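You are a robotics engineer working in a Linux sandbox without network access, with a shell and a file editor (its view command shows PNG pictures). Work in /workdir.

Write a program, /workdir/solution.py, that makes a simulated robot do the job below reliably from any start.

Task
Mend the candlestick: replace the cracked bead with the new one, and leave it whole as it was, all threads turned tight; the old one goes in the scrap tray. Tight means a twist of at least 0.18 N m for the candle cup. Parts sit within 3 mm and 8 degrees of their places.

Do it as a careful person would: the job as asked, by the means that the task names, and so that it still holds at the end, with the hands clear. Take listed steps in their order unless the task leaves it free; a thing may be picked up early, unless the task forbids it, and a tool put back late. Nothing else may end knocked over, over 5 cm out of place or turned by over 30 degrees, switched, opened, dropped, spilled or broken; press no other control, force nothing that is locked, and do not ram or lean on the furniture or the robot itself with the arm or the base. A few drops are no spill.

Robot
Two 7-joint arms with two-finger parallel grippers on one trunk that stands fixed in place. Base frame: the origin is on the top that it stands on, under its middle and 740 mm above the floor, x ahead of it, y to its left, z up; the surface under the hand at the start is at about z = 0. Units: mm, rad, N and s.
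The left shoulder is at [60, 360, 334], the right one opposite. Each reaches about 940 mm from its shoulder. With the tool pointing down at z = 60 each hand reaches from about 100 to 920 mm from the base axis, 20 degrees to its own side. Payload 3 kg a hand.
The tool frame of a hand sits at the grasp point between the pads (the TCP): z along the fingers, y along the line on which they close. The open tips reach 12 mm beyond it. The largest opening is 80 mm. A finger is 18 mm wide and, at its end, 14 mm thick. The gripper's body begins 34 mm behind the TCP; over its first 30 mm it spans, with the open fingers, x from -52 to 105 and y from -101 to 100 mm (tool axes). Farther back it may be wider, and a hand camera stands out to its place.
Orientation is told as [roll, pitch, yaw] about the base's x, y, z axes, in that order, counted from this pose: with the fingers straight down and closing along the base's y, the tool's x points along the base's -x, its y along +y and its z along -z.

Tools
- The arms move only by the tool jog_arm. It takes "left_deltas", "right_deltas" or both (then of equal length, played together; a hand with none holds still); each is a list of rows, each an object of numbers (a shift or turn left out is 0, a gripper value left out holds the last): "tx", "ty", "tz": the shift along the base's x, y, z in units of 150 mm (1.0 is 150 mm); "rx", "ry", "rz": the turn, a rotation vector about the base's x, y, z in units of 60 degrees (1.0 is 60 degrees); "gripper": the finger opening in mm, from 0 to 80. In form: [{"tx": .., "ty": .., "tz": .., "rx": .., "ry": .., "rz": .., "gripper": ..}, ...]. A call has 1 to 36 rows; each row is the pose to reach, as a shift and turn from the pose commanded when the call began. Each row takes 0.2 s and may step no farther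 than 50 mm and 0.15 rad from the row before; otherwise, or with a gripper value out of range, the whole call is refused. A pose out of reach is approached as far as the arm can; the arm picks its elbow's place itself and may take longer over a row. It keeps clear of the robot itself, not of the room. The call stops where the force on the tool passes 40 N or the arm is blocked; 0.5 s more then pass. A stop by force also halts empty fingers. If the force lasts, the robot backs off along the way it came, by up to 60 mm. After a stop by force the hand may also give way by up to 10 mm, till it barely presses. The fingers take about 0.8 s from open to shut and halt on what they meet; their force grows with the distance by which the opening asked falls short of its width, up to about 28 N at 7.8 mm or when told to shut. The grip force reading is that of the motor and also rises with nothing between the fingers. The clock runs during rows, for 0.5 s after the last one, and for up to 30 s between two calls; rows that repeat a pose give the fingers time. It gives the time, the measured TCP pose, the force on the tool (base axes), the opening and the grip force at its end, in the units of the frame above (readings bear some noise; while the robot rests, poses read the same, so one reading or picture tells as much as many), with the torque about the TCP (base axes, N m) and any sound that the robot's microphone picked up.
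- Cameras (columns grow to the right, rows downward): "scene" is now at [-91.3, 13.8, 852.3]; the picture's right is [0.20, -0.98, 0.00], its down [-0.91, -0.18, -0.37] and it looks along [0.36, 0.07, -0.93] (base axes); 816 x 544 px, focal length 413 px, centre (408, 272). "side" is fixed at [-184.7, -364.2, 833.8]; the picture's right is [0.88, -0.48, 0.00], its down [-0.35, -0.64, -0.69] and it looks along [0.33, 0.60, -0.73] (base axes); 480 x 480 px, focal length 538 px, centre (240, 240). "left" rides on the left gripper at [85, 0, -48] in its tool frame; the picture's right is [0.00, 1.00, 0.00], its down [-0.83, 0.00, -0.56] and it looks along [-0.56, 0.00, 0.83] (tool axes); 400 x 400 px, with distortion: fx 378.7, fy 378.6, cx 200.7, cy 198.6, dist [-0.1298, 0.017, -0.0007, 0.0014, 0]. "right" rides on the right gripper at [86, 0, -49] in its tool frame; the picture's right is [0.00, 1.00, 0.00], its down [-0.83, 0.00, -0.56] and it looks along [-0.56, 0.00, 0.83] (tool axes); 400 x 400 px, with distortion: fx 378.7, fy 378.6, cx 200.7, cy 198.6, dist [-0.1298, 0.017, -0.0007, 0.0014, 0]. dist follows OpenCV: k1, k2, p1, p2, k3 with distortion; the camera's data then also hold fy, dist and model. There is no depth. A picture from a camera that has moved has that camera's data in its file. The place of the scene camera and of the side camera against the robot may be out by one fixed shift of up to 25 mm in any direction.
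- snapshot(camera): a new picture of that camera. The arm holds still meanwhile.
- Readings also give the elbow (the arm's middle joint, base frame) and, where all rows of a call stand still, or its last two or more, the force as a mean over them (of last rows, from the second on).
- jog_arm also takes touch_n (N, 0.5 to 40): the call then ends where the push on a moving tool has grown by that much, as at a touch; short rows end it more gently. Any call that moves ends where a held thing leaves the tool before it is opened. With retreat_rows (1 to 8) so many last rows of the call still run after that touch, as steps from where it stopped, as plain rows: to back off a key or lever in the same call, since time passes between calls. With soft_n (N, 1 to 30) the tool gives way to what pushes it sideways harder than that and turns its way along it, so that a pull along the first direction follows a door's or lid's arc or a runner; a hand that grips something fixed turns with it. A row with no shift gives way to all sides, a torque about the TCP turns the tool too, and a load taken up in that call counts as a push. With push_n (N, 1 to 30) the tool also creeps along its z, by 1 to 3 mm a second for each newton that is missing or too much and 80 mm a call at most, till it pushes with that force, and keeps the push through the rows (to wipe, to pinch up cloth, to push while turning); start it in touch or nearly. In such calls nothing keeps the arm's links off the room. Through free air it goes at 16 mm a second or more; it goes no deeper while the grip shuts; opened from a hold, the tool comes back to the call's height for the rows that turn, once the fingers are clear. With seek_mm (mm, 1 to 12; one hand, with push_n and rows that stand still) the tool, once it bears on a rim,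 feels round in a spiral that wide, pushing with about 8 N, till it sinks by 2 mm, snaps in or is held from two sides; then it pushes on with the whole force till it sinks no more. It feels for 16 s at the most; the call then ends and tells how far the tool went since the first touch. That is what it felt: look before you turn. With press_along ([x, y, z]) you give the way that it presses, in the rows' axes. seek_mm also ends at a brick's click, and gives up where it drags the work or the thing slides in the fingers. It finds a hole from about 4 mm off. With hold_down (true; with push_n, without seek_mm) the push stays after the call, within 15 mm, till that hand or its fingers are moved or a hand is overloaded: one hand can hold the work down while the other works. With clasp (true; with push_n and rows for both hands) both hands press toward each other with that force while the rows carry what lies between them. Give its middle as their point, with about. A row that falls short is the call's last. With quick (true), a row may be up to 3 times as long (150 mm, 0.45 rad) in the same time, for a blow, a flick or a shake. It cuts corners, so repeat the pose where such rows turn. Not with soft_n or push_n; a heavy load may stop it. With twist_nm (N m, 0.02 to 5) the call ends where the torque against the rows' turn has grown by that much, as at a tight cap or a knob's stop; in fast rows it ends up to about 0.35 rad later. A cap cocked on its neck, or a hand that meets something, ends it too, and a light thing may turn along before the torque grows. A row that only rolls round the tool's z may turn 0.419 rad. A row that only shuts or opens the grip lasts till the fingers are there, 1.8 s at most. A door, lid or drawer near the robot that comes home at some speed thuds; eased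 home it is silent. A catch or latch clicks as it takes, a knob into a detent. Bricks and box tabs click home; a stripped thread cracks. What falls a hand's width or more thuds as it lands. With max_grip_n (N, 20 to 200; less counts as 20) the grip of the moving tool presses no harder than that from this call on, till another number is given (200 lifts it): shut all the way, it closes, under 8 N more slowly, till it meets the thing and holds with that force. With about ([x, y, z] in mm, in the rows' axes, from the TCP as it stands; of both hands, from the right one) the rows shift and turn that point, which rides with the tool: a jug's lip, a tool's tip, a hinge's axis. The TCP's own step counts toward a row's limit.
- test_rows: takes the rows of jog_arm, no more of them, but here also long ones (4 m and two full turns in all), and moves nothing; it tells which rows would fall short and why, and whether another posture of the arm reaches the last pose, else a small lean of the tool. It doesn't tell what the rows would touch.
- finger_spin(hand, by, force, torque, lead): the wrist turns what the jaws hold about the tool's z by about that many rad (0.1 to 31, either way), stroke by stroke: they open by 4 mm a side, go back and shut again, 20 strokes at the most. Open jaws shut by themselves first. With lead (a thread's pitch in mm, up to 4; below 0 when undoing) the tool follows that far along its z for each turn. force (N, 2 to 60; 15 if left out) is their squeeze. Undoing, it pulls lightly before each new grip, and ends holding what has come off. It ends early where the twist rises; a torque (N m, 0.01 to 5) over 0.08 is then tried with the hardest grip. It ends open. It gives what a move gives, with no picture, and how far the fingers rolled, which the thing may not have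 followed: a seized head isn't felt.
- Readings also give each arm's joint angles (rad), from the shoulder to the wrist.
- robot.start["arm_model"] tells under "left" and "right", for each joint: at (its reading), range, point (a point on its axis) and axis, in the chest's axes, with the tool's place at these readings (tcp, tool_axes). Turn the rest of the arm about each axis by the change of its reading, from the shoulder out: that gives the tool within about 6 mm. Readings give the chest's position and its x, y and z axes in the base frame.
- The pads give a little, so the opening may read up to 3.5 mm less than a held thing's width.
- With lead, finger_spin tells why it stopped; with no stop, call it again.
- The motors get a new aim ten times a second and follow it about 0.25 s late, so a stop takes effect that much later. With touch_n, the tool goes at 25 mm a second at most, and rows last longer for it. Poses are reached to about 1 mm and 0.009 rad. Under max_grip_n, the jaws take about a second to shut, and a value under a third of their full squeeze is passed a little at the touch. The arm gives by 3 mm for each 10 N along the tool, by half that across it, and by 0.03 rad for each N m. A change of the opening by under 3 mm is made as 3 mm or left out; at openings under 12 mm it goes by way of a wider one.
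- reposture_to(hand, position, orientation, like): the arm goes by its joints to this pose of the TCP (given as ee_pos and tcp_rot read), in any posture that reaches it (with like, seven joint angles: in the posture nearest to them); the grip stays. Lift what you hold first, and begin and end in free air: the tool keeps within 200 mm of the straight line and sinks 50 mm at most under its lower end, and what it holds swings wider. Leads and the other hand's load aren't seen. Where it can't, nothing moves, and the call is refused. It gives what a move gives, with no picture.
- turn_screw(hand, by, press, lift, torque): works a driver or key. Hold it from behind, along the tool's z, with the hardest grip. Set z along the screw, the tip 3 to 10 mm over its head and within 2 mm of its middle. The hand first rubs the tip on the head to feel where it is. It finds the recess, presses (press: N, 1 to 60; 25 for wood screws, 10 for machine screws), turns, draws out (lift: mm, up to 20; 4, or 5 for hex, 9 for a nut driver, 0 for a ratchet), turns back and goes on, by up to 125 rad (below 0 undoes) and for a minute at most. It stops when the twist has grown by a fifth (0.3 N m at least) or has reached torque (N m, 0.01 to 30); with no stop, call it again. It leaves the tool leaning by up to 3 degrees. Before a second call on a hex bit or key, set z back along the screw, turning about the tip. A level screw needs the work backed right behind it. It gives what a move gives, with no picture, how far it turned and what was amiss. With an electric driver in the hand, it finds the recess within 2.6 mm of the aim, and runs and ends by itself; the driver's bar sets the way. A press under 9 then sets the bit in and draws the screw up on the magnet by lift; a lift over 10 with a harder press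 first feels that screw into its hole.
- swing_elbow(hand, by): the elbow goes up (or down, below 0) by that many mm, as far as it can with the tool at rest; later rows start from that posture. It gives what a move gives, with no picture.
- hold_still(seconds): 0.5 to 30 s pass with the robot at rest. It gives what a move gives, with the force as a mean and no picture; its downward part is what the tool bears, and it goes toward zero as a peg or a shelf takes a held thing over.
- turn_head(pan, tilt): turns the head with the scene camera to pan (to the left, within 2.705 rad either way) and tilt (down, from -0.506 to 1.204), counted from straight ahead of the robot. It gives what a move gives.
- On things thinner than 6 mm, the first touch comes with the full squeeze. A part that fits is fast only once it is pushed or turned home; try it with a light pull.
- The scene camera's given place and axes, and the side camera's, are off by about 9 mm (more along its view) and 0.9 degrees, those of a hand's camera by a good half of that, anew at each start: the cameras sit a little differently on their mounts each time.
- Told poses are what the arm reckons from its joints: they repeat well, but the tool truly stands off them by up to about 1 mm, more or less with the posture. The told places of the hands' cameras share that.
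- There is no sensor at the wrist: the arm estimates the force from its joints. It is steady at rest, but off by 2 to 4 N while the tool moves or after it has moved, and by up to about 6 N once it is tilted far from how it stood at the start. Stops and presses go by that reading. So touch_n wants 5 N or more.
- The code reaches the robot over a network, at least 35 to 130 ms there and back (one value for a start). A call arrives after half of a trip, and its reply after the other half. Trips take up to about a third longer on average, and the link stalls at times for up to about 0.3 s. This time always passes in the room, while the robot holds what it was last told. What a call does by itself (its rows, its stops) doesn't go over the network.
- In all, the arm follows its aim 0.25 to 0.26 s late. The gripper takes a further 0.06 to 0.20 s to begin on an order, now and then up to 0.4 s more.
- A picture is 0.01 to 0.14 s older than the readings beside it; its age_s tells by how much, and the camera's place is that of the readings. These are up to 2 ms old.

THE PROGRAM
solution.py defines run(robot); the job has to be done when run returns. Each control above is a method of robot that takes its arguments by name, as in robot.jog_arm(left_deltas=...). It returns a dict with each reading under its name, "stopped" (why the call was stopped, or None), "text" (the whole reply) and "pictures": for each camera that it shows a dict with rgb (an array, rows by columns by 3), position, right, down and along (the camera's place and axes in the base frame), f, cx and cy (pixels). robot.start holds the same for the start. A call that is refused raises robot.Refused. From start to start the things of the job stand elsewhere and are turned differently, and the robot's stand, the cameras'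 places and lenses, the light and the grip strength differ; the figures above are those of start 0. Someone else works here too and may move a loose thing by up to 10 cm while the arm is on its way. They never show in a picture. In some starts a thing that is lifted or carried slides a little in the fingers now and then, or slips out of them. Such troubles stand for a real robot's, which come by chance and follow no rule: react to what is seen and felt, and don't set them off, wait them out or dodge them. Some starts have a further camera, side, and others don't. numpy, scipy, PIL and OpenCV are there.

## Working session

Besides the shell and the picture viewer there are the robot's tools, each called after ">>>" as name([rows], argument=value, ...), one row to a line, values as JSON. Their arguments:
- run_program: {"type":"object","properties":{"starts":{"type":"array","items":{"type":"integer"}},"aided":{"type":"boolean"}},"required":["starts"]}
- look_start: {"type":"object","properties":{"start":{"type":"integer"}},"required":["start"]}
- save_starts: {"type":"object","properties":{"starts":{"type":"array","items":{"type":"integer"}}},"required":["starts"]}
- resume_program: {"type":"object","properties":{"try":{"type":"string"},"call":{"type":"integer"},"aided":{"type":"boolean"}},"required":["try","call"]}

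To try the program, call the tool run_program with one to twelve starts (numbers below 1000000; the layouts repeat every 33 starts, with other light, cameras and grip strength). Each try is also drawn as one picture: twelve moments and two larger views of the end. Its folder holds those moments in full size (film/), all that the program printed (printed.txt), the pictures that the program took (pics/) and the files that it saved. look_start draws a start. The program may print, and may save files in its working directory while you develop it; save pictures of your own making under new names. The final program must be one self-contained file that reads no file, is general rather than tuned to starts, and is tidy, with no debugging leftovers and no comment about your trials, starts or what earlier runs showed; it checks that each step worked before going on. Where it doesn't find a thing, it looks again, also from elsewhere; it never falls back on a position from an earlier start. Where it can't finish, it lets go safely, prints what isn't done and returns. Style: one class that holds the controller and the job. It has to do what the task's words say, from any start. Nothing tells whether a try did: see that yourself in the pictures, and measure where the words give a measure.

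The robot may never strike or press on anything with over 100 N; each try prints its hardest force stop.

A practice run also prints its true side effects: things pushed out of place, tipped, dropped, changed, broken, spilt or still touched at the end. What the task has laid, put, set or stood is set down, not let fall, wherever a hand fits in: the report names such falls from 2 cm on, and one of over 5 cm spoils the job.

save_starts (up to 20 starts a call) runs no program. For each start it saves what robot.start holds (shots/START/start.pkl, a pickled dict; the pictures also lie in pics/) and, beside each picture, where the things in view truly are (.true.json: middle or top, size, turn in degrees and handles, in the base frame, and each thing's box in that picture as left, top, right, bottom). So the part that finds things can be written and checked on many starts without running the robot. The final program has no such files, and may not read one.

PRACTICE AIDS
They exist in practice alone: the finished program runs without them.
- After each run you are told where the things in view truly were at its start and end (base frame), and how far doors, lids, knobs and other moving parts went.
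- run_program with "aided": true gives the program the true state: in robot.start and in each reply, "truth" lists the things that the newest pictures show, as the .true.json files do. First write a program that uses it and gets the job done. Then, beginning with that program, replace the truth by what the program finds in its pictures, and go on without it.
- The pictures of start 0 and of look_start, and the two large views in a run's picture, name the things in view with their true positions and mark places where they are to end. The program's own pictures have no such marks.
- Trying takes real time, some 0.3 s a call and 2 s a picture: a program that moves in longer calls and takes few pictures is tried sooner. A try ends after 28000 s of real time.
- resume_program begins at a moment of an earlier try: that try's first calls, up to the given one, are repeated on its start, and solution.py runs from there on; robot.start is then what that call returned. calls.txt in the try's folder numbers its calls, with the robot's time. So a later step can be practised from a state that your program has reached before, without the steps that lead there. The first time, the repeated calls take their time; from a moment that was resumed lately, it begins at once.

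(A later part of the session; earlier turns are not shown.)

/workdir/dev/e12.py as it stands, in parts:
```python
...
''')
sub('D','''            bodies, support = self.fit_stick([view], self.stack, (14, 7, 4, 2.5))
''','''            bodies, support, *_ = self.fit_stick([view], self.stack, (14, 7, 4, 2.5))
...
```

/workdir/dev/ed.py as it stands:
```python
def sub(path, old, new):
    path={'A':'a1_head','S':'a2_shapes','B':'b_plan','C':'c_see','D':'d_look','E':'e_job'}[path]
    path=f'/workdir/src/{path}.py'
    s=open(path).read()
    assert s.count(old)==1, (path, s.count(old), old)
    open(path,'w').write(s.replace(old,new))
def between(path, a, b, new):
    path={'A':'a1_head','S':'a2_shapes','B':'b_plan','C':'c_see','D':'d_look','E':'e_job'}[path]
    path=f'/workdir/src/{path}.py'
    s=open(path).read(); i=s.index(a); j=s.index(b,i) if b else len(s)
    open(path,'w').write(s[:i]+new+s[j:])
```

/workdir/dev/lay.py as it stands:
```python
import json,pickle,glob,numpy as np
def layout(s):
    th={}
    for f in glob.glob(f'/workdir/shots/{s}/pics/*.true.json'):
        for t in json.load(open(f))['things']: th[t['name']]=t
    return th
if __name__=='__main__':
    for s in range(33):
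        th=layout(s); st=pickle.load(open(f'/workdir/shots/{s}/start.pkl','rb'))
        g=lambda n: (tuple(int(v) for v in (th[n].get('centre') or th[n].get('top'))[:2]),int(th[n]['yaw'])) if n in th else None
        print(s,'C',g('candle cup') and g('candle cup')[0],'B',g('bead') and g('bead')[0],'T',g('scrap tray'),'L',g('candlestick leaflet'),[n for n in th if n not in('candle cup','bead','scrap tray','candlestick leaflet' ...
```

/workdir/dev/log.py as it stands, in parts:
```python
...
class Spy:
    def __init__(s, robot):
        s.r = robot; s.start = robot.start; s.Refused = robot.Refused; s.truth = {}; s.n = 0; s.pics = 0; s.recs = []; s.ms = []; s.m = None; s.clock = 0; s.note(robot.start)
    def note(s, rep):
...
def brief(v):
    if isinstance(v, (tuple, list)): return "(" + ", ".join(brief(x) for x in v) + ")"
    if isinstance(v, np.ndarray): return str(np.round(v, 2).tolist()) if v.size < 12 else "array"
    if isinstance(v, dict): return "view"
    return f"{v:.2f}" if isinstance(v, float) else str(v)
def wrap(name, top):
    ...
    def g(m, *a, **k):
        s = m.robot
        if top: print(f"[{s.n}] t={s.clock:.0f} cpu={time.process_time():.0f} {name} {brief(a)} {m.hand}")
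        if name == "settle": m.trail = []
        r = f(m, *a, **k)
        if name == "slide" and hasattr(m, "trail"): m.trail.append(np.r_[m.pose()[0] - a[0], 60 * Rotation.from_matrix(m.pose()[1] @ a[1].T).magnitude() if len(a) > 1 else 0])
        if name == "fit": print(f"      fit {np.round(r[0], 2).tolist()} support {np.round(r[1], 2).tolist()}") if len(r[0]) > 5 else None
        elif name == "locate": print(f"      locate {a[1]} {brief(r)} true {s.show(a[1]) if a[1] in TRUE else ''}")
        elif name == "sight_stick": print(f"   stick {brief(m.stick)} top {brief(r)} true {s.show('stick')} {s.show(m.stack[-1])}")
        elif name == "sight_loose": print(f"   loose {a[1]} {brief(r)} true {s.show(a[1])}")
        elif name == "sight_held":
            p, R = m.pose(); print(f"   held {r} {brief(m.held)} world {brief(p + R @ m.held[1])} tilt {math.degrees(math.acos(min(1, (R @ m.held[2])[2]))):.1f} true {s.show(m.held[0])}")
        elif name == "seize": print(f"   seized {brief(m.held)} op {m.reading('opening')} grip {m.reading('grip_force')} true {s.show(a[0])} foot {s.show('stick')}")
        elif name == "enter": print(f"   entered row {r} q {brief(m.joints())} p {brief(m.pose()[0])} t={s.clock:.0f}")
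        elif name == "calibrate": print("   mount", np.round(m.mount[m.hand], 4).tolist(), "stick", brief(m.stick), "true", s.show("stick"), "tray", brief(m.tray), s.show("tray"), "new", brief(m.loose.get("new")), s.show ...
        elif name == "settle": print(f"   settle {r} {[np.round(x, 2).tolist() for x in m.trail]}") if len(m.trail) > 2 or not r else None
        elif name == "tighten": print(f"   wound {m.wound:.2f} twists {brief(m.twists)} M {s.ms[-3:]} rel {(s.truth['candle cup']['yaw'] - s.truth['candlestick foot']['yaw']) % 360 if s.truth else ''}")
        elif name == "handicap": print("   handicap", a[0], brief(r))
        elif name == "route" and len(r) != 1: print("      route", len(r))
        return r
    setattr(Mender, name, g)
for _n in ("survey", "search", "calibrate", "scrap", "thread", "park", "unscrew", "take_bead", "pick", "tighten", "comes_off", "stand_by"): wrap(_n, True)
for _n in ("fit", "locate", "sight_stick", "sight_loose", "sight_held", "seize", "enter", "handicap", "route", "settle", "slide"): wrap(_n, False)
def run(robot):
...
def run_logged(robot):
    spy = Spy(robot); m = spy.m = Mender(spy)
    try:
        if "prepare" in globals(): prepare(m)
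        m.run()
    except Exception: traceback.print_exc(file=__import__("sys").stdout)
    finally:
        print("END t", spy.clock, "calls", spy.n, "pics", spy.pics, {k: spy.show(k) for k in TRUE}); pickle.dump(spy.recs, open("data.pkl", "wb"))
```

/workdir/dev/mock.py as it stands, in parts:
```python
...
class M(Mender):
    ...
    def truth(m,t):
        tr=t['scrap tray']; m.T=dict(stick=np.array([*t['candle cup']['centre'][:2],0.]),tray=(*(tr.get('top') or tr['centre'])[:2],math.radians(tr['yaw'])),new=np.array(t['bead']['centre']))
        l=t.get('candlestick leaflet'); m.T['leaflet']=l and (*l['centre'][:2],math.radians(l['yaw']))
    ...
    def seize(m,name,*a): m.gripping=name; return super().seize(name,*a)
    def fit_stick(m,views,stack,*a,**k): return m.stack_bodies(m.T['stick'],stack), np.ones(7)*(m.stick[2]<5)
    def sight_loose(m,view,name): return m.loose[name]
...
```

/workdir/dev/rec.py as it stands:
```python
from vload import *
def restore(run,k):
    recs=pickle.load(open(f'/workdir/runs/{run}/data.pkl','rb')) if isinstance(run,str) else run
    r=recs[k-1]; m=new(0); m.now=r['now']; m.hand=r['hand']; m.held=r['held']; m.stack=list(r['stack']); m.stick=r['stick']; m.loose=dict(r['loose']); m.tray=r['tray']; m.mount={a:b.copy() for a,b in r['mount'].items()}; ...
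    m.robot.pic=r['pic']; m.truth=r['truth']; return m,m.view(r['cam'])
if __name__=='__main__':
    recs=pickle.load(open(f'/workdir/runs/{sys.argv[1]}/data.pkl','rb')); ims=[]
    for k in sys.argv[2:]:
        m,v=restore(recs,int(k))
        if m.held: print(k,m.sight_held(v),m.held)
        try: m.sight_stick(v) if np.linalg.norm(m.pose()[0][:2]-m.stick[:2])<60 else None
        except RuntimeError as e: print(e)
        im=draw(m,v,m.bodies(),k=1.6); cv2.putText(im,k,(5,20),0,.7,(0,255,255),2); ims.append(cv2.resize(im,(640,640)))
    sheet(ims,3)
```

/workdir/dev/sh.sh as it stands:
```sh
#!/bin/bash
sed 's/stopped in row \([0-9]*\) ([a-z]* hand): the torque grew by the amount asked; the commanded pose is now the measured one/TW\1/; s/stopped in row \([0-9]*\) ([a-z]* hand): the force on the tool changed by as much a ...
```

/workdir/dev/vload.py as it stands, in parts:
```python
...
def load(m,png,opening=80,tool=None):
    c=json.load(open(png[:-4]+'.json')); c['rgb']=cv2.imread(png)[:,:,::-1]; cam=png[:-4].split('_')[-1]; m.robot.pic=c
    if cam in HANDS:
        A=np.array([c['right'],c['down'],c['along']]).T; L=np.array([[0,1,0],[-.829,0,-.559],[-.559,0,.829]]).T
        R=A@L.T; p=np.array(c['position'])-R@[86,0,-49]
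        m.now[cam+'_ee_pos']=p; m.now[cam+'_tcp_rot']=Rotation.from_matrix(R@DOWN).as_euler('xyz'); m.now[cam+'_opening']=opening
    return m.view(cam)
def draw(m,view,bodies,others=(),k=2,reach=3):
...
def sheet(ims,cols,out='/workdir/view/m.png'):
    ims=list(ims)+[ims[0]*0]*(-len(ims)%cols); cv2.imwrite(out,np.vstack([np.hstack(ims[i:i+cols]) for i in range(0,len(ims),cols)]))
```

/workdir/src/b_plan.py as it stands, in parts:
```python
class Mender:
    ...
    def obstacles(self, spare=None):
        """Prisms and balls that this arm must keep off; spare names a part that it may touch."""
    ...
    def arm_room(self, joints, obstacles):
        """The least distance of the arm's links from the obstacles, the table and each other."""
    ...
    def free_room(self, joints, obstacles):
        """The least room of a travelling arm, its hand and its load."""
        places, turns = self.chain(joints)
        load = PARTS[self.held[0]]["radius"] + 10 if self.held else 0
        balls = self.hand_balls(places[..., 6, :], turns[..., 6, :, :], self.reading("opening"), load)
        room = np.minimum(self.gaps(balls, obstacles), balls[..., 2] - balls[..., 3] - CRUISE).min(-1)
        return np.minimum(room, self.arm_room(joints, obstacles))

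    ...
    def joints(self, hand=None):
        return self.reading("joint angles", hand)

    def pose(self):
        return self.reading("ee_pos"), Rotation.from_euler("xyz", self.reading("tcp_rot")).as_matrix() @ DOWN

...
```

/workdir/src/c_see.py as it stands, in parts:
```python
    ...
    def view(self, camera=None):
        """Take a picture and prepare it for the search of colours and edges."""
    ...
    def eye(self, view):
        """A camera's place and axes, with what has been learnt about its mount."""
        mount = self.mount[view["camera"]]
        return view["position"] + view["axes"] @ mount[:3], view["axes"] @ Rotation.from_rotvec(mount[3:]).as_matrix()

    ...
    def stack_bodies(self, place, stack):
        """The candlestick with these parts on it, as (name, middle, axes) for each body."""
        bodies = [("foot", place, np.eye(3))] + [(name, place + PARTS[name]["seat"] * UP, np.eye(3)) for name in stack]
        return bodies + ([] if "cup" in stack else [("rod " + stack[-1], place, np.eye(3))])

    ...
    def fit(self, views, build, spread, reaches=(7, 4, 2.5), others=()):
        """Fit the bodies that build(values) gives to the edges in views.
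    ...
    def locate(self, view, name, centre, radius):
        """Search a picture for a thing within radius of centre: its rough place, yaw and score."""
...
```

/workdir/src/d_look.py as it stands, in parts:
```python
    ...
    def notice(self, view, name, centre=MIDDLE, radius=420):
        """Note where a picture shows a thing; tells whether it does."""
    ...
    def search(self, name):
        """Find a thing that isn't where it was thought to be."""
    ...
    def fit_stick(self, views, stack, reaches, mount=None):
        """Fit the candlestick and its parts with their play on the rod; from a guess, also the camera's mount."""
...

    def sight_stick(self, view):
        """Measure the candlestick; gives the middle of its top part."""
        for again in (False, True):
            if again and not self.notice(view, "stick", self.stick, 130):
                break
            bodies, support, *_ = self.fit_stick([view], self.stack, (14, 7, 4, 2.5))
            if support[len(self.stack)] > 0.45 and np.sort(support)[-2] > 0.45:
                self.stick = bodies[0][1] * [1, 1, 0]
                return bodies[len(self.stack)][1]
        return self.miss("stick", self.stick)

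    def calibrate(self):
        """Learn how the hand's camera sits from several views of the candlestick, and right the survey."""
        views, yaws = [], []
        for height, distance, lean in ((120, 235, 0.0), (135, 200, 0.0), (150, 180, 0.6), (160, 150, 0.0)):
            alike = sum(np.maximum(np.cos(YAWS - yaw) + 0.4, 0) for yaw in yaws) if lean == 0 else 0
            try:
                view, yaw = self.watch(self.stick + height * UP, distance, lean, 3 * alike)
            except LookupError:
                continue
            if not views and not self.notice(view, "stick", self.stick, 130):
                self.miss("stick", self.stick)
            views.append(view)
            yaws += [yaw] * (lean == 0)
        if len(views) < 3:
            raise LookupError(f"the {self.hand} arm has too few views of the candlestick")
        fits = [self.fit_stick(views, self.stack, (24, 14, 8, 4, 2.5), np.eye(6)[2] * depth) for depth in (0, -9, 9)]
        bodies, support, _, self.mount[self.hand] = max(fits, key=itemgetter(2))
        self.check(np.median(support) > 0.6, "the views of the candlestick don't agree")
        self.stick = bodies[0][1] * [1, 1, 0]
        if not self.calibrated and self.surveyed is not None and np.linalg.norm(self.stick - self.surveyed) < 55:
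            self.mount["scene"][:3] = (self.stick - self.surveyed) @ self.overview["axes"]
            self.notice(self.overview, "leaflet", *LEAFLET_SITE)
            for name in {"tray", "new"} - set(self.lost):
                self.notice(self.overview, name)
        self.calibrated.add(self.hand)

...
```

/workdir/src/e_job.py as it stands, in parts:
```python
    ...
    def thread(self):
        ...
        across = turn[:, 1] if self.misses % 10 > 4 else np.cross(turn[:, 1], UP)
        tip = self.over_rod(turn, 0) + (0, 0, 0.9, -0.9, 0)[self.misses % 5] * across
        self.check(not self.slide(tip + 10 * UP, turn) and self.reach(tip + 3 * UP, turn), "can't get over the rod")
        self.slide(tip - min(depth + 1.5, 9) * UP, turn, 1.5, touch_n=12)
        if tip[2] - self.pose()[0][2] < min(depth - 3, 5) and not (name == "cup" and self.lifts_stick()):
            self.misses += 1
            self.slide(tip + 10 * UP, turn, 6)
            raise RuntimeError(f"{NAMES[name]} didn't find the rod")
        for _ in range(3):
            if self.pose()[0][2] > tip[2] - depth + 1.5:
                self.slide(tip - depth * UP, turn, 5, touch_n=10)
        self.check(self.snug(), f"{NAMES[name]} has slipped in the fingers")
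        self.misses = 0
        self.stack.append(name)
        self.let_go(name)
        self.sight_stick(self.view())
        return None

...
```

View /workdir/view/m.png

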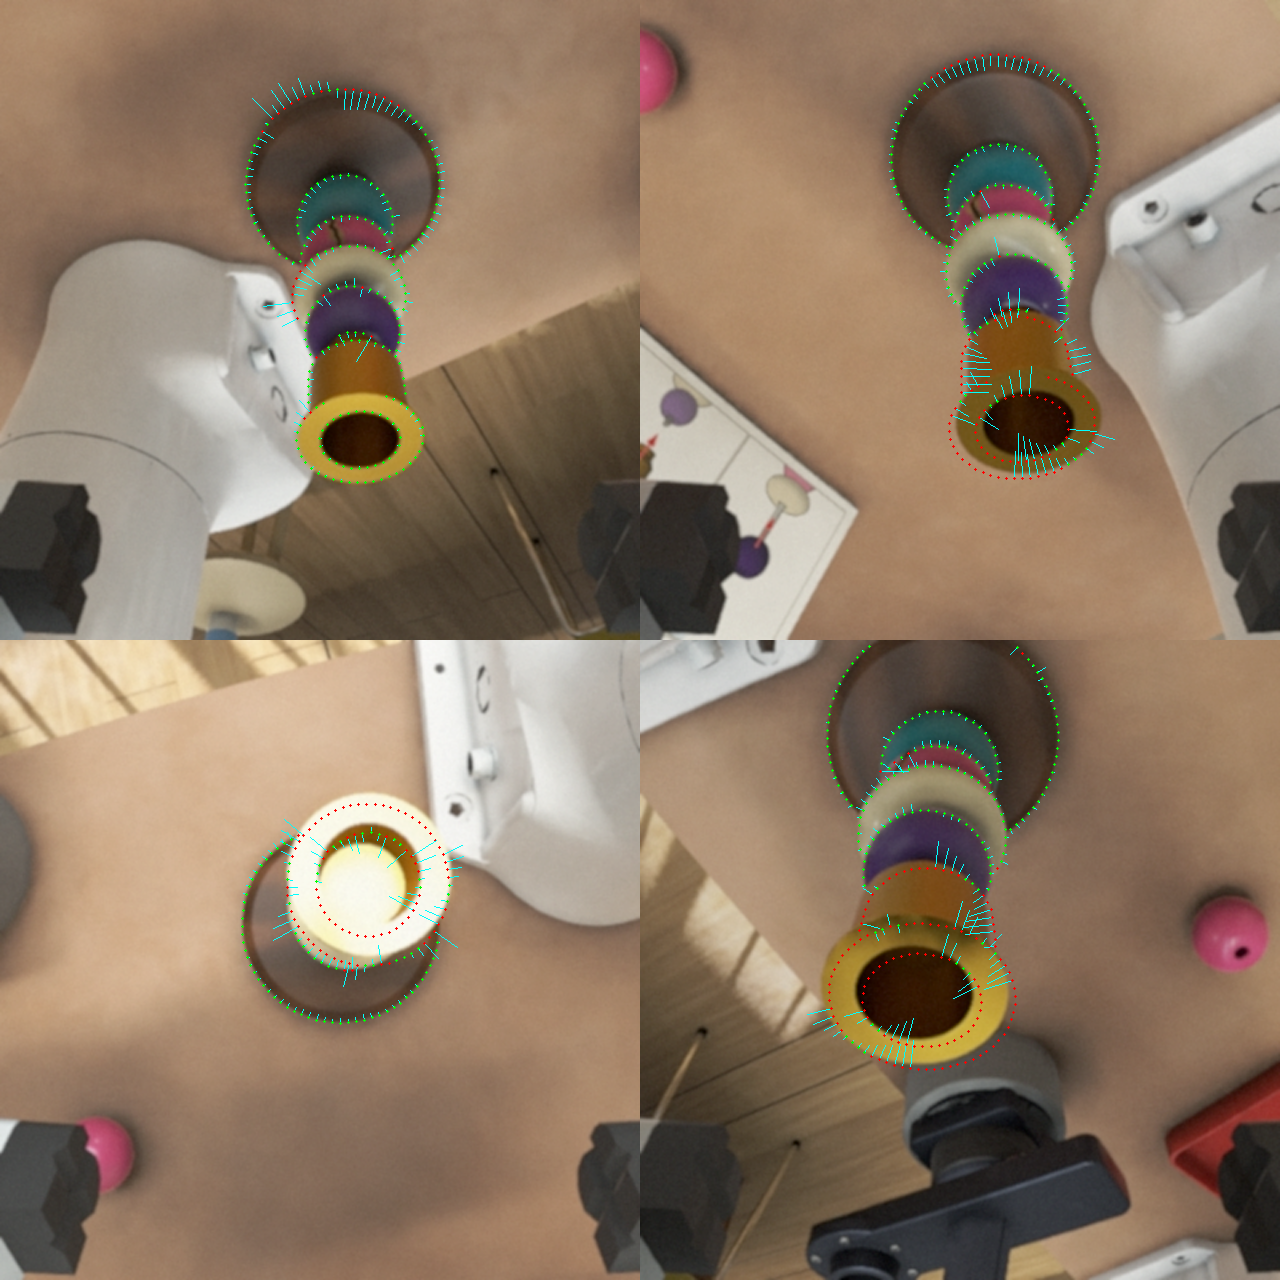

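```bash
cd /workdir/dev && cat > t36.py <<'E'
from vload import *
from rec import restore
np.set_printoptions(precision=3,suppress=True,linewidth=200)
recs=pickle.load(open(f'/workdir/runs/026_start18/data.pkl','rb')); ks=[2,3,4,5]
m,_=restore(recs,5); views=[]
for k in ks:
    r=recs[k-1]; m.now=r['now']; m.robot.pic=r['pic']; views.append(m.view(r['cam']))
b,s,mer,mo=m.fit_stick(views[:2]+views[3:],m.stack,(24,14,8,4,2.5),np.zeros(6)); print(b[0][1],[x[1]-b[0][1] for x in b[1:]],s,mo)
ims=[draw(m,v,b,k=1.6) for v in views]
m.stick=np.array([91.,205,0])
for mz in (-10,0,10):
    b,s,mer,mo2=m.fit_stick(views,m.stack,(24,14,8,4,2.5),np.array([-3,7,mz,0,0,0.])); print(b[0][1],[x[1]-b[0][1] for x in b[1:]],s,mer,mo2)
sheet(ims,2)
E
python3 t36.py; cd ..; dev/sh.sh 026_start18 200 | grep -E "^(stick|loose|mount)" | head -50
```

```text
[ 91.716 202.159   0.   ] [array([ 0.046, -0.004, 51.   ]), array([ 0.077,  0.037, 90.   ]), array([  0.077,   0.351, 117.5  ]), array([ -0.282,   0.288, 140.   ]), array([ -0.236,   0.526, 173.225])] [0.914 1.    0.887 0.924 0.962 0.91 ] [-3.361  7.188  3.461  0.003  0.002 -0.003]
[ 91.448 202.041   0.   ] [array([ 0.18 ,  0.085, 51.   ]), array([ 0.165,  0.183, 90.   ]), array([  0.034,   0.4  , 117.5  ]), array([ -0.204,   0.226, 140.   ]), array([ -0.071,   0.572, 174.081])] [0.92  1.    0.887 0.89  0.825 0.929] 502.79999999999995 [-3.671  7.914  2.902  0.004  0.004 -0.007]
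[ 91.447 202.041   0.   ] [array([ 0.183,  0.082, 51.   ]), array([ 0.16 ,  0.199, 90.   ]), array([  0.034,   0.4  , 117.5  ]), array([ -0.201,   0.227, 140.   ]), array([ -0.07 ,   0.572, 174.077])] [0.925 1.    0.887 0.89  0.825 0.931] 504.79999999999995 [-3.67   7.914  2.914  0.004  0.004 -0.007]
[ 91.443 202.038   0.   ] [array([ 0.185,  0.087, 51.   ]), array([ 0.17 ,  0.195, 90.   ]), array([  0.039,   0.402, 117.5  ]), array([ -0.203,   0.226, 140.   ]), array([ -0.068,   0.574, 174.073])] [0.916 1.    0.887 0.89  0.838 0.933] 504.79999999999995 [-3.67   7.91   2.918  0.004  0.004 -0.007]
mount [-3.846,6.1109,2.2543,-0.0031,0.0049,-0.0075] stick [91.57,202.07,0.0] true [91,205,81] y-102 t0 tray (162.64,-142.30,0.30) [155,-139,12] y-163 t0 new ([180.1,45.69,18.0],[0.0,0.0,1.0]) [175,48,
stick [91.8,202.02,0.0] top [91.61,201.77,174.37] true [91,205,81] y-102 t0 [91,205,173] y-102 t0
stick [91.88,202.1,0.0] top [91.36,201.9,174.33] true [91,205,81] y-102 t0 [91,205,173] y-50 t0
stick [91.91,202.54,0.0] top [91.37,202.32,174.64] true [91,205,81] y-101 t0 [91,205,173] y10 t0
stick [92.05,202.54,0.0] top [91.57,202.34,174.49] true [91,205,81] y-101 t0 [91,205,173] y70 t0
stick [92.27,202.71,0.0] top [91.73,202.52,174.95] true [91,205,81] y-101 t0 [91,205,173] y129 t0
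stick [92.32,202.29,0.0] top [91.76,202.11,175.09] true [92,205,81] y-101 t0 [92,205,174] y-171 t0
stick [92.1,202.5,0.0] top [91.54,202.25,175.34] true [92,205,81] y-101 t0 [92,205,174] y-111 t0
stick [92.3,202.66,0.0] top [91.85,202.46,175.2] true [92,205,81] y-101 t0 [92,205,174] y-51 t0
stick [92.29,202.6,0.0] top [91.81,202.45,175.32] true [92,205,81] y-101 t0 [92,205,174] y9 t0
stick [92.47,202.68,0.0] top [91.88,202.48,175.6] true [92,205,81] y-101 t0 [92,205,174] y69 t0
stick [92.38,202.7,0.0] top [91.84,202.55,175.7] true [92,205,81] y-101 t0 [92,205,174] y129 t0
stick [92.44,202.88,0.0] top [91.89,202.71,175.89] true [92,205,81] y-101 t0 [92,205,175] y-171 t0
stick [92.62,202.55,0.0] top [92.05,202.4,175.92] true [92,206,81] y-101 t0 [92,206,175] y-111 t0
stick [92.53,202.85,0.0] top [91.97,202.66,176.4] true [92,206,81] y-101 t0 [92,206,175] y-52 t0
stick [92.7,202.89,0.0] top [92.1,202.69,176.55] true [92,206,81] y-101 t0 [92,206,175] y8 t0
stick [92.76,203.03,0.0] top [92.17,202.86,176.64] true [92,206,81] y-101 t0 [92,206,175] y69 t0
stick [92.95,203.01,0.0] top [92.37,202.75,176.97] true [92,206,81] y-101 t0 [92,206,175] y128 t0
stick [93.03,203.04,0.0] top [92.43,202.88,176.81] true [92,206,81] y-101 t0 [92,206,176] y-172 t0
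stick [93.06,203.03,0.0] top [92.46,202.83,177.01] true [92,206,81] y-101 t0 [92,206,176] y-112 t0
stick [93.14,202.93,0.0] top [92.65,202.88,177.33] true [92,206,81] y-101 t0 [92,206,176] y-52 t0
loose cup ([208.25,180.65,20.0],[0.0,0.0,1.0]) true [208,182,20] y23 t0
stick [91.92,203.92,0.0] top [91.7,203.8,140.0] true [92,206,81] y-101 t0 [93,206,140] y-100 t0
loose small ([209.62,329.62,13.0],[0.0,-0.0,1.0]) true [211,331,13] y-130 t0
stick [91.65,203.91,0.0] top [91.57,203.87,117.5] true [92,206,81] y-101 t0 [92,206,118] y-100 t0
loose flat ([301.76,-176.17,9.5],[-0.0,-0.0,1.0]) true [303,-176,10] y-131 t0
stick [91.84,203.72,0.0] top [91.77,203.79,90.0] true [92,206,81] y-101 t0 [92,206,90] y-101 t0
loose cracked ([155.44,-144.68,24.0],[-0.49,0.51,0.71]) true [155,-143,22] y34 t0
loose new ([175.88,45.66,19.97],[-0.3,-0.24,0.92]) true [175,48,18] y-65 t0
loose new ([174.87,45.17,20.0],[0.68,-0.21,0.71]) true [175,48,18] y-65 t0
loose new ([175.75,45.94,18.0],[-0.0,0.0,1.0]) true [175,48,18] y-65 t0
loose new ([175.65,45.75,20.0],[0.81,0.41,0.43]) true [175,48,18] y-65 t0
loose new ([175.57,46.12,20.0],[0.14,0.69,0.71]) true [175,48,18] y-65 t0
loose new ([175.14,46.78,20.0],[-0.06,1.0,-0.01]) true [175,48,18] y-65 t0
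loose new ([175.05,46.22,19.38],[-0.15,0.13,0.98]) true [175,48,18] y-65 t0
loose new ([174.05,46.1,19.98],[0.29,-0.69,0.66]) true [175,48,18] y-65 t0
loose new ([174.85,45.98,18.0],[-0.0,-0.0,1.0]) true [175,48,18] y-65 t0
loose new ([175.88,45.82,19.98],[-0.01,0.87,0.49]) true [175,48,18] y-65 t0
loose new ([175.34,47.11,19.86],[-0.17,0.28,0.95]) true [175,48,18] y-65 t0
loose new ([173.91,46.54,19.97],[-0.3,-0.25,0.92]) true [175,48,18] y-65 t0
loose new ([174.81,45.07,20.0],[0.15,-0.92,0.35]) true [175,48,18] y-65 t0
loose new ([174.59,48.3,19.99],[-0.76,-0.25,-0.6]) true [175,48,18] y-65 t0
loose new ([174.9,45.72,18.0],[-0.0,0.0,1.0]) true [175,48,18] y-65 t0
loose new ([175.65,45.59,19.98],[-0.39,-0.09,0.92]) true [175,48,18] y-65 t0
loose new ([174.51,45.35,20.0],[-0.38,-0.2,0.9]) true [175,48,18] y-65 t0
stick [91.89,204.51,0.0] top [92.01,204.68,51.0] true [92,206,81] y-101 t0 [92,206,51] y-101 t0
stick [92.0,203.67,0.0] top [92.1,203.76,51.0] true [92,206,81] y-101 t0 [93,206,51] y-101 t0
loose new ([144.3,-5.91,20.0],[0.4,-0.14,0.91]) true [144,-4,18] y-22 t0
loose new ([144.35,-5.39,18.0],[-0.0,0.0,1.0]) true [144,-4,18] y-22 t0
loose new ([144.46,-5.91,20.0],[0.82,0.38,0.43]) true [144,-4,18] y-22 t0
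```

View /workdir/view/m.png

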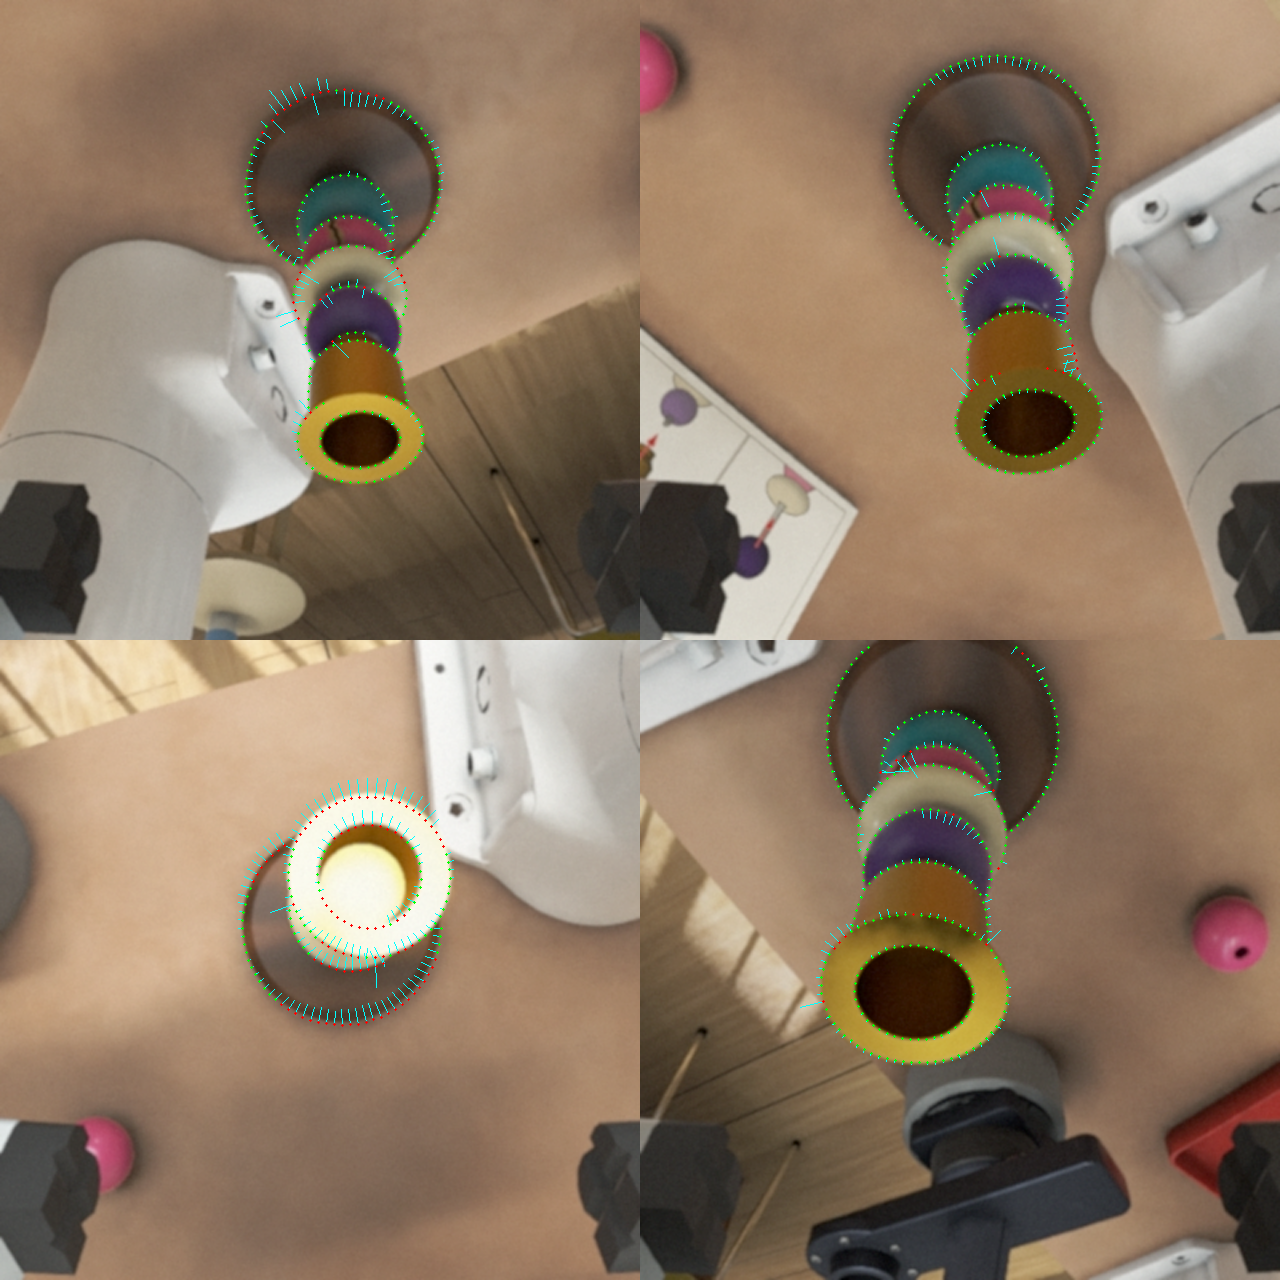

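```bash
cd /workdir/dev && cat > t37.py <<'E'
from vload import *
from rec import restore
import re
np.set_printoptions(precision=2,suppress=True,linewidth=200)
def calviews(run):
    recs=pickle.load(open(f'/workdir/runs/{run}/data.pkl','rb')); L=open(f'/workdir/runs/{run}/log.txt').read().split('\n')
    for i,l in enumerate(L):
        if ' calibrate ()' in l:
            ks=[]
            for l2 in L[i+1:]:
                if l2.startswith('[') or l2.startswith('Trouble'): ks=[]; break
                if l2.startswith('   mount'): break
                g=re.search(r'picture (\d+)',l2)
                if g: ks.append(int(g[1]))
            if len(ks)<3: continue
            m,_=restore(recs,ks[-1]); views=[]
            for k in ks:
                r=recs[k-1]; m.now=r['now']; m.robot.pic=r['pic']; views.append(m.view(r['cam']))
            yield m,views
R1=(24,14,8,4,2.5)
def s_plain(m,V): return m.fit_stick(V,m.stack,R1,np.zeros(6))
def s_more(m,V): return m.fit_stick(V,m.stack,(32,24,24,16,12,8,4,2.5),np.zeros(6))
def s_twice(m,V):
    b,s,_,mo=m.fit_stick(V,m.stack,R1,np.zeros(6)); m.stick=b[0][1]; return m.fit_stick(V,m.stack,R1,mo)
def s_mean(m,V):
    m.stick=np.mean([m.locate(v,'stick',m.stick,40)[0] for v in V],0); return m.fit_stick(V,m.stack,R1,np.zeros(6))
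def s_grow(m,V):
    mo=np.zeros(6)
    for k in range(1,len(V)+1):
        b,s,me,mo=m.fit_stick(V[:k],m.stack,R1,mo); m.stick=b[0][1]
    return b,s,me,mo
S=[s_plain,s_more,s_twice,s_mean,s_grow]
def job(run):
    rng=np.random.default_rng(1); res=[]
    for m,views in calviews(run):
        m.stick=np.array([*m.truth['candle cup']['centre'][:2],0.]); true=m.stick.copy()
        b,s,mer,mo=max((m.fit_stick(views,m.stack,R1,np.array([x,y,0,0,0,0.])) for x,y in((0,0),(-3,6),(3,-6))),key=itemgetter(2)); base=mo.copy()
        for t in range(4):
            err=rng.normal(0,[4.5,4.5,9,.007,.007,.007]); V=[]
            for v in views:
                m.mount[m.hand]=base-err; p,A=m.eye(v); V.append(dict(v,position=p,axes=A))
            row=[]
            for f in S:
                m.mount[m.hand]=np.zeros(6); m.stick=true.copy(); m.notice(V[0],'stick',true,130); r=f(m,V); row.append(r[2]>0.9*mer)
            res.append(row)
            if not all(row): print(run,err[:3],row,flush=True)
    return res
if __name__=='__main__':
    from multiprocessing import Pool
    R=np.array(sum(Pool(2).map(job,[os.path.basename(r) for p in sys.argv[1:] for r in sorted(glob.glob(f'/workdir/runs/{p}*'))],1),[])); print(len(R),R.mean(0))
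E
time OMP_NUM_THREADS=1 python3 t37.py 026
```

```text
026_start15 [1.56 3.7  2.97] [np.False_, np.True_, np.True_, np.True_, np.True_]
026_start16 [1.56 3.7  2.97] [np.False_, np.True_, np.True_, np.True_, np.True_]
026_start16 [-2.42  2.62  3.28] [np.False_, np.True_, np.True_, np.True_, np.True_]
026_start22 [1.56 3.7  2.97] [np.False_, np.True_, np.True_, np.True_, np.True_]
026_start25 [1.56 3.7  2.97] [np.False_, np.True_, np.True_, np.True_, np.True_]
026_start7 [1.56 3.7  2.97] [np.False_, np.True_, np.True_, np.True_, np.True_]
026_start7 [-12.2   -8.5   -1.57] [np.False_, np.False_, np.True_, np.False_, np.False_]
026_start8 [-2.42  2.62  3.28] [np.False_, np.True_, np.True_, np.True_, np.True_]
026_start7 [ 9.53 -5.   -3.4 ] [np.False_, np.True_, np.True_, np.True_, np.True_]
026_start9 [-12.2   -8.5   -1.57] [np.False_, np.False_, np.True_, np.True_, np.True_]
026_start9 [ 9.53 -5.   -3.4 ] [np.False_, np.True_, np.True_, np.True_, np.True_]
56 [0.8  0.96 1.   0.98 0.98]
real	6m13.458s
user	10m46.073s
sys	0m3.100s
```

```bash
cd /workdir/dev && cat > e13.py <<'E'
from ed import *
between('D','    def fit_stick(','    def sight_stick(','''    def fit_stick(self, views, stack, reaches, mount=False):
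        """Fit the candlestick, its parts with their play on the rod, and if asked the camera's mount."""
        guess = self.mount[self.hand]

        def build(values):
            if mount:
                self.mount[self.hand] = guess + values[-6:]
            bodies = self.stack_bodies(self.stick + [*values[:2], 0], stack)
            for k, name in enumerate(stack):
                play = [*values[3 + 2 * k:5 + 2 * k], values[2] * (name == "cup")]
                bodies[k + 1] = name, bodies[k + 1][1] + play, np.eye(3)
            return bodies

        spread = [10, 10, 3] + [0.4, 0.4] * len(stack) + [5, 5, 7, 0.006, 0.006, 0.006] * mount
        values, support, _ = self.fit(views, build, np.array(spread), reaches, self.bodies("stick"))
        return build(values), support

''')
sub('D','bodies, support, *_ = self','bodies, support = self')
sub('D','self.stick = bodies[0][1] * [1, 1, 0]\n                return','self.stick = bodies[0][1]\n                return')
between('D','        fits = [self.fit_stick(','        if not self.calibrated and','''        for _ in range(3):
            bodies, support = self.fit_stick(views, self.stack, (24, 14, 8, 4, 2.5), mount=True)
            self.stick = bodies[0][1]
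        if min(np.median(support), support[len(self.stack)]) < 0.6:
            self.mount[self.hand] = np.zeros(6)
            raise RuntimeError("the views of the candlestick don't agree")
''')
E
python3 e13.py
python3 - <<'E'
s=open('/workdir/dev/log.py').read()
s=s.replace('''        if name == "settle": m.trail = []
''','''        if name == "hop": was = m.joints()
''')
s=s.replace('''        if name == "slide" and hasattr(m, "trail"): m.trail.append(np.r_[m.pose()[0] - a[0], 60 * Rotation.from_matrix(m.pose()[1] @ a[1].T).magnitude() if len(a) > 1 else 0])
''','''        if name == "slide" and not r: s.errs.append(m.pose()[0] - a[0])
        if name == "hop" and (not r or abs(m.joints() - a[0]).max() > 0.12): print(f"      hop {r} from {brief(was)} to {brief(a[0])} got {brief(m.joints()) if r else ''} room {m.free_room(a[0], m.obstacles()):.0f} {m.arm_room(a[0], m.obstacles()):.0f}")
''')
s=s.replace('''        elif name == "settle": print(f"   settle {r} {[np.round(x, 2).tolist() for x in m.trail]}") if len(m.trail) > 2 or not r else None
''','''        elif name == "reach" and not r: print(f"   reach {r} {brief(m.pose()[0] - a[0])}")
''')
s=s.replace('"comes_off"','"lifts_stick"').replace('"settle", "slide"','"reach", "hop", "slide"').replace('s.ms = [];','s.ms = []; s.errs = [];')
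s=s.replace('''        print("END t"''','''        print("slide errors", np.percentile(abs(np.array(spy.errs + [np.zeros(3)])), [68, 95], axis=0).round(2).tolist())
        print("END t"''')
open('/workdir/dev/log.py','w').write(s)
E
cd /workdir/dev && time OMP_NUM_THREADS=1 python3 mock.py 2>&1 | cut -c1-330
```

```text
1 OK [189.  42.] [247. -98.] r calls 272 path 41 flips 0 limit 0 tr 0 11s 
0 OK [265. 124.] [ 84. 128.] r calls 277 path 48 flips 0 limit 0 tr 0 12s 
2 OK [  53. -144.] [268. -89.] l calls 282 path 53 flips 0 limit 0 tr 0 10s 
3 OK [264. -37.] [ 222. -159.] l calls 276 path 43 flips 0 limit 0 tr 0 13s 
4 OK [184. 111.] [155.  -8.] r calls 299 path 64 flips 0 limit 0 tr 0 12s 
5 OK [277. -24.] [185. 107.] l calls 266 path 39 flips 1 limit 0 tr 0 11s 
6 OK [177. 141.] [18. 92.] r calls 288 path 60 flips 2 limit 0 tr 0 9s 
7 OK [215. 126.] [90. -3.] r calls 314 path 58 flips 2 limit 0 tr 0 12s 
8 OK [164. 241.] [91. 43.] r calls 461 path 42 flips 0 limit 0 tr 0 8s 
9 OK [100. 134.] [124.  26.] r calls 280 path 56 flips 0 limit 0 tr 0 9s 
10 OK [156. 127.] [108. -20.] r calls 293 path 63 flips 0 limit 0 tr 0 10s 
11 OK [237. -67.] [  45. -158.] l calls 276 path 44 flips 2 limit 0 tr 0 13s 
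12 OK [169. 142.] [153.  13.] r calls 276 path 46 flips 0 limit 0 tr 0 9s 
13 OK [130. 146.] [181.   3.] r calls 280 path 48 flips 0 limit 0 tr 0 9s 
14 OK [238. -16.] [111. 109.] l calls 269 path 42 flips 0 limit 0 tr 0 11s 
15 OK [240. -79.] [109.  39.] l calls 276 path 46 flips 0 limit 0 tr 0 10s 
16 OK [ 50. 183.] [222. 125.] r calls 326 path 56 flips 0 limit 0 tr 0 9s 
17 OK [100. 157.] [129. -31.] r calls 275 path 47 flips 0 limit 0 tr 0 9s 
18 OK [ 91. 205.] [175.  48.] r calls 479 path 50 flips 0 limit 0 tr 1 10s take.le cali!l take.ri cali unsc*20 park take.sm park take.fl park take.cr scra pick.ne thre pick.fl thre pick.sm thre pick.cu thre tigh*20
19 OK [138.  25.] [ 39. -87.] r calls 283 path 49 flips 0 limit 0 tr 0 10s 
20 OK [122.   3.] [ 34. 154.] r calls 287 path 59 flips 0 limit 0 tr 0 12s 
21 OK [127. 133.] [195.  21.] r calls 282 path 51 flips 1 limit 0 tr 0 8s 
22 OK [204. 142.] [231. -48.] r calls 276 path 46 flips 0 limit 0 tr 0 10s 
23 OK [194. 147.] [166. -47.] r calls 286 path 61 flips 0 limit 0 tr 0 11s 
24 OK [109. 109.] [239.  66.] r calls 291 path 64 flips 1 limit 0 tr 0 9s 
25 OK [226. 109.] [ 89. -62.] r calls 277 path 45 flips 0 limit 0 tr 0 8s 
26 OK [266.   6.] [133. -25.] r calls 270 path 40 flips 1 limit 0 tr 0 11s 
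27 OK [  18. -173.] [108. -75.] l calls 294 path 59 flips 0 limit 0 tr 0 8s 
28 OK [257.  18.] [  67. -121.] r calls 267 path 40 flips 0 limit 0 tr 0 9s 
29 OK [127.  44.] [160. -84.] r calls 269 path 44 flips 0 limit 0 tr 0 10s 
31 OK [ 79. 165.] [210.  39.] r calls 283 path 53 flips 0 limit 0 tr 0 10s 
30 OK [195. 108.] [  11. -120.] r calls 290 path 60 flips 6 limit 0 tr 0 12s 
32 OK [164. 113.] [212.  -8.] r calls 277 path 49 flips 0 limit 0 tr 0 9s 
real	2m52.213s
user	5m12.888s
sys	0m11.102s
```

```bash
cd /workdir && cat src/*.py dev/log.py > solution.py && python3 -c "import solution"
```

```text
(no output)
```

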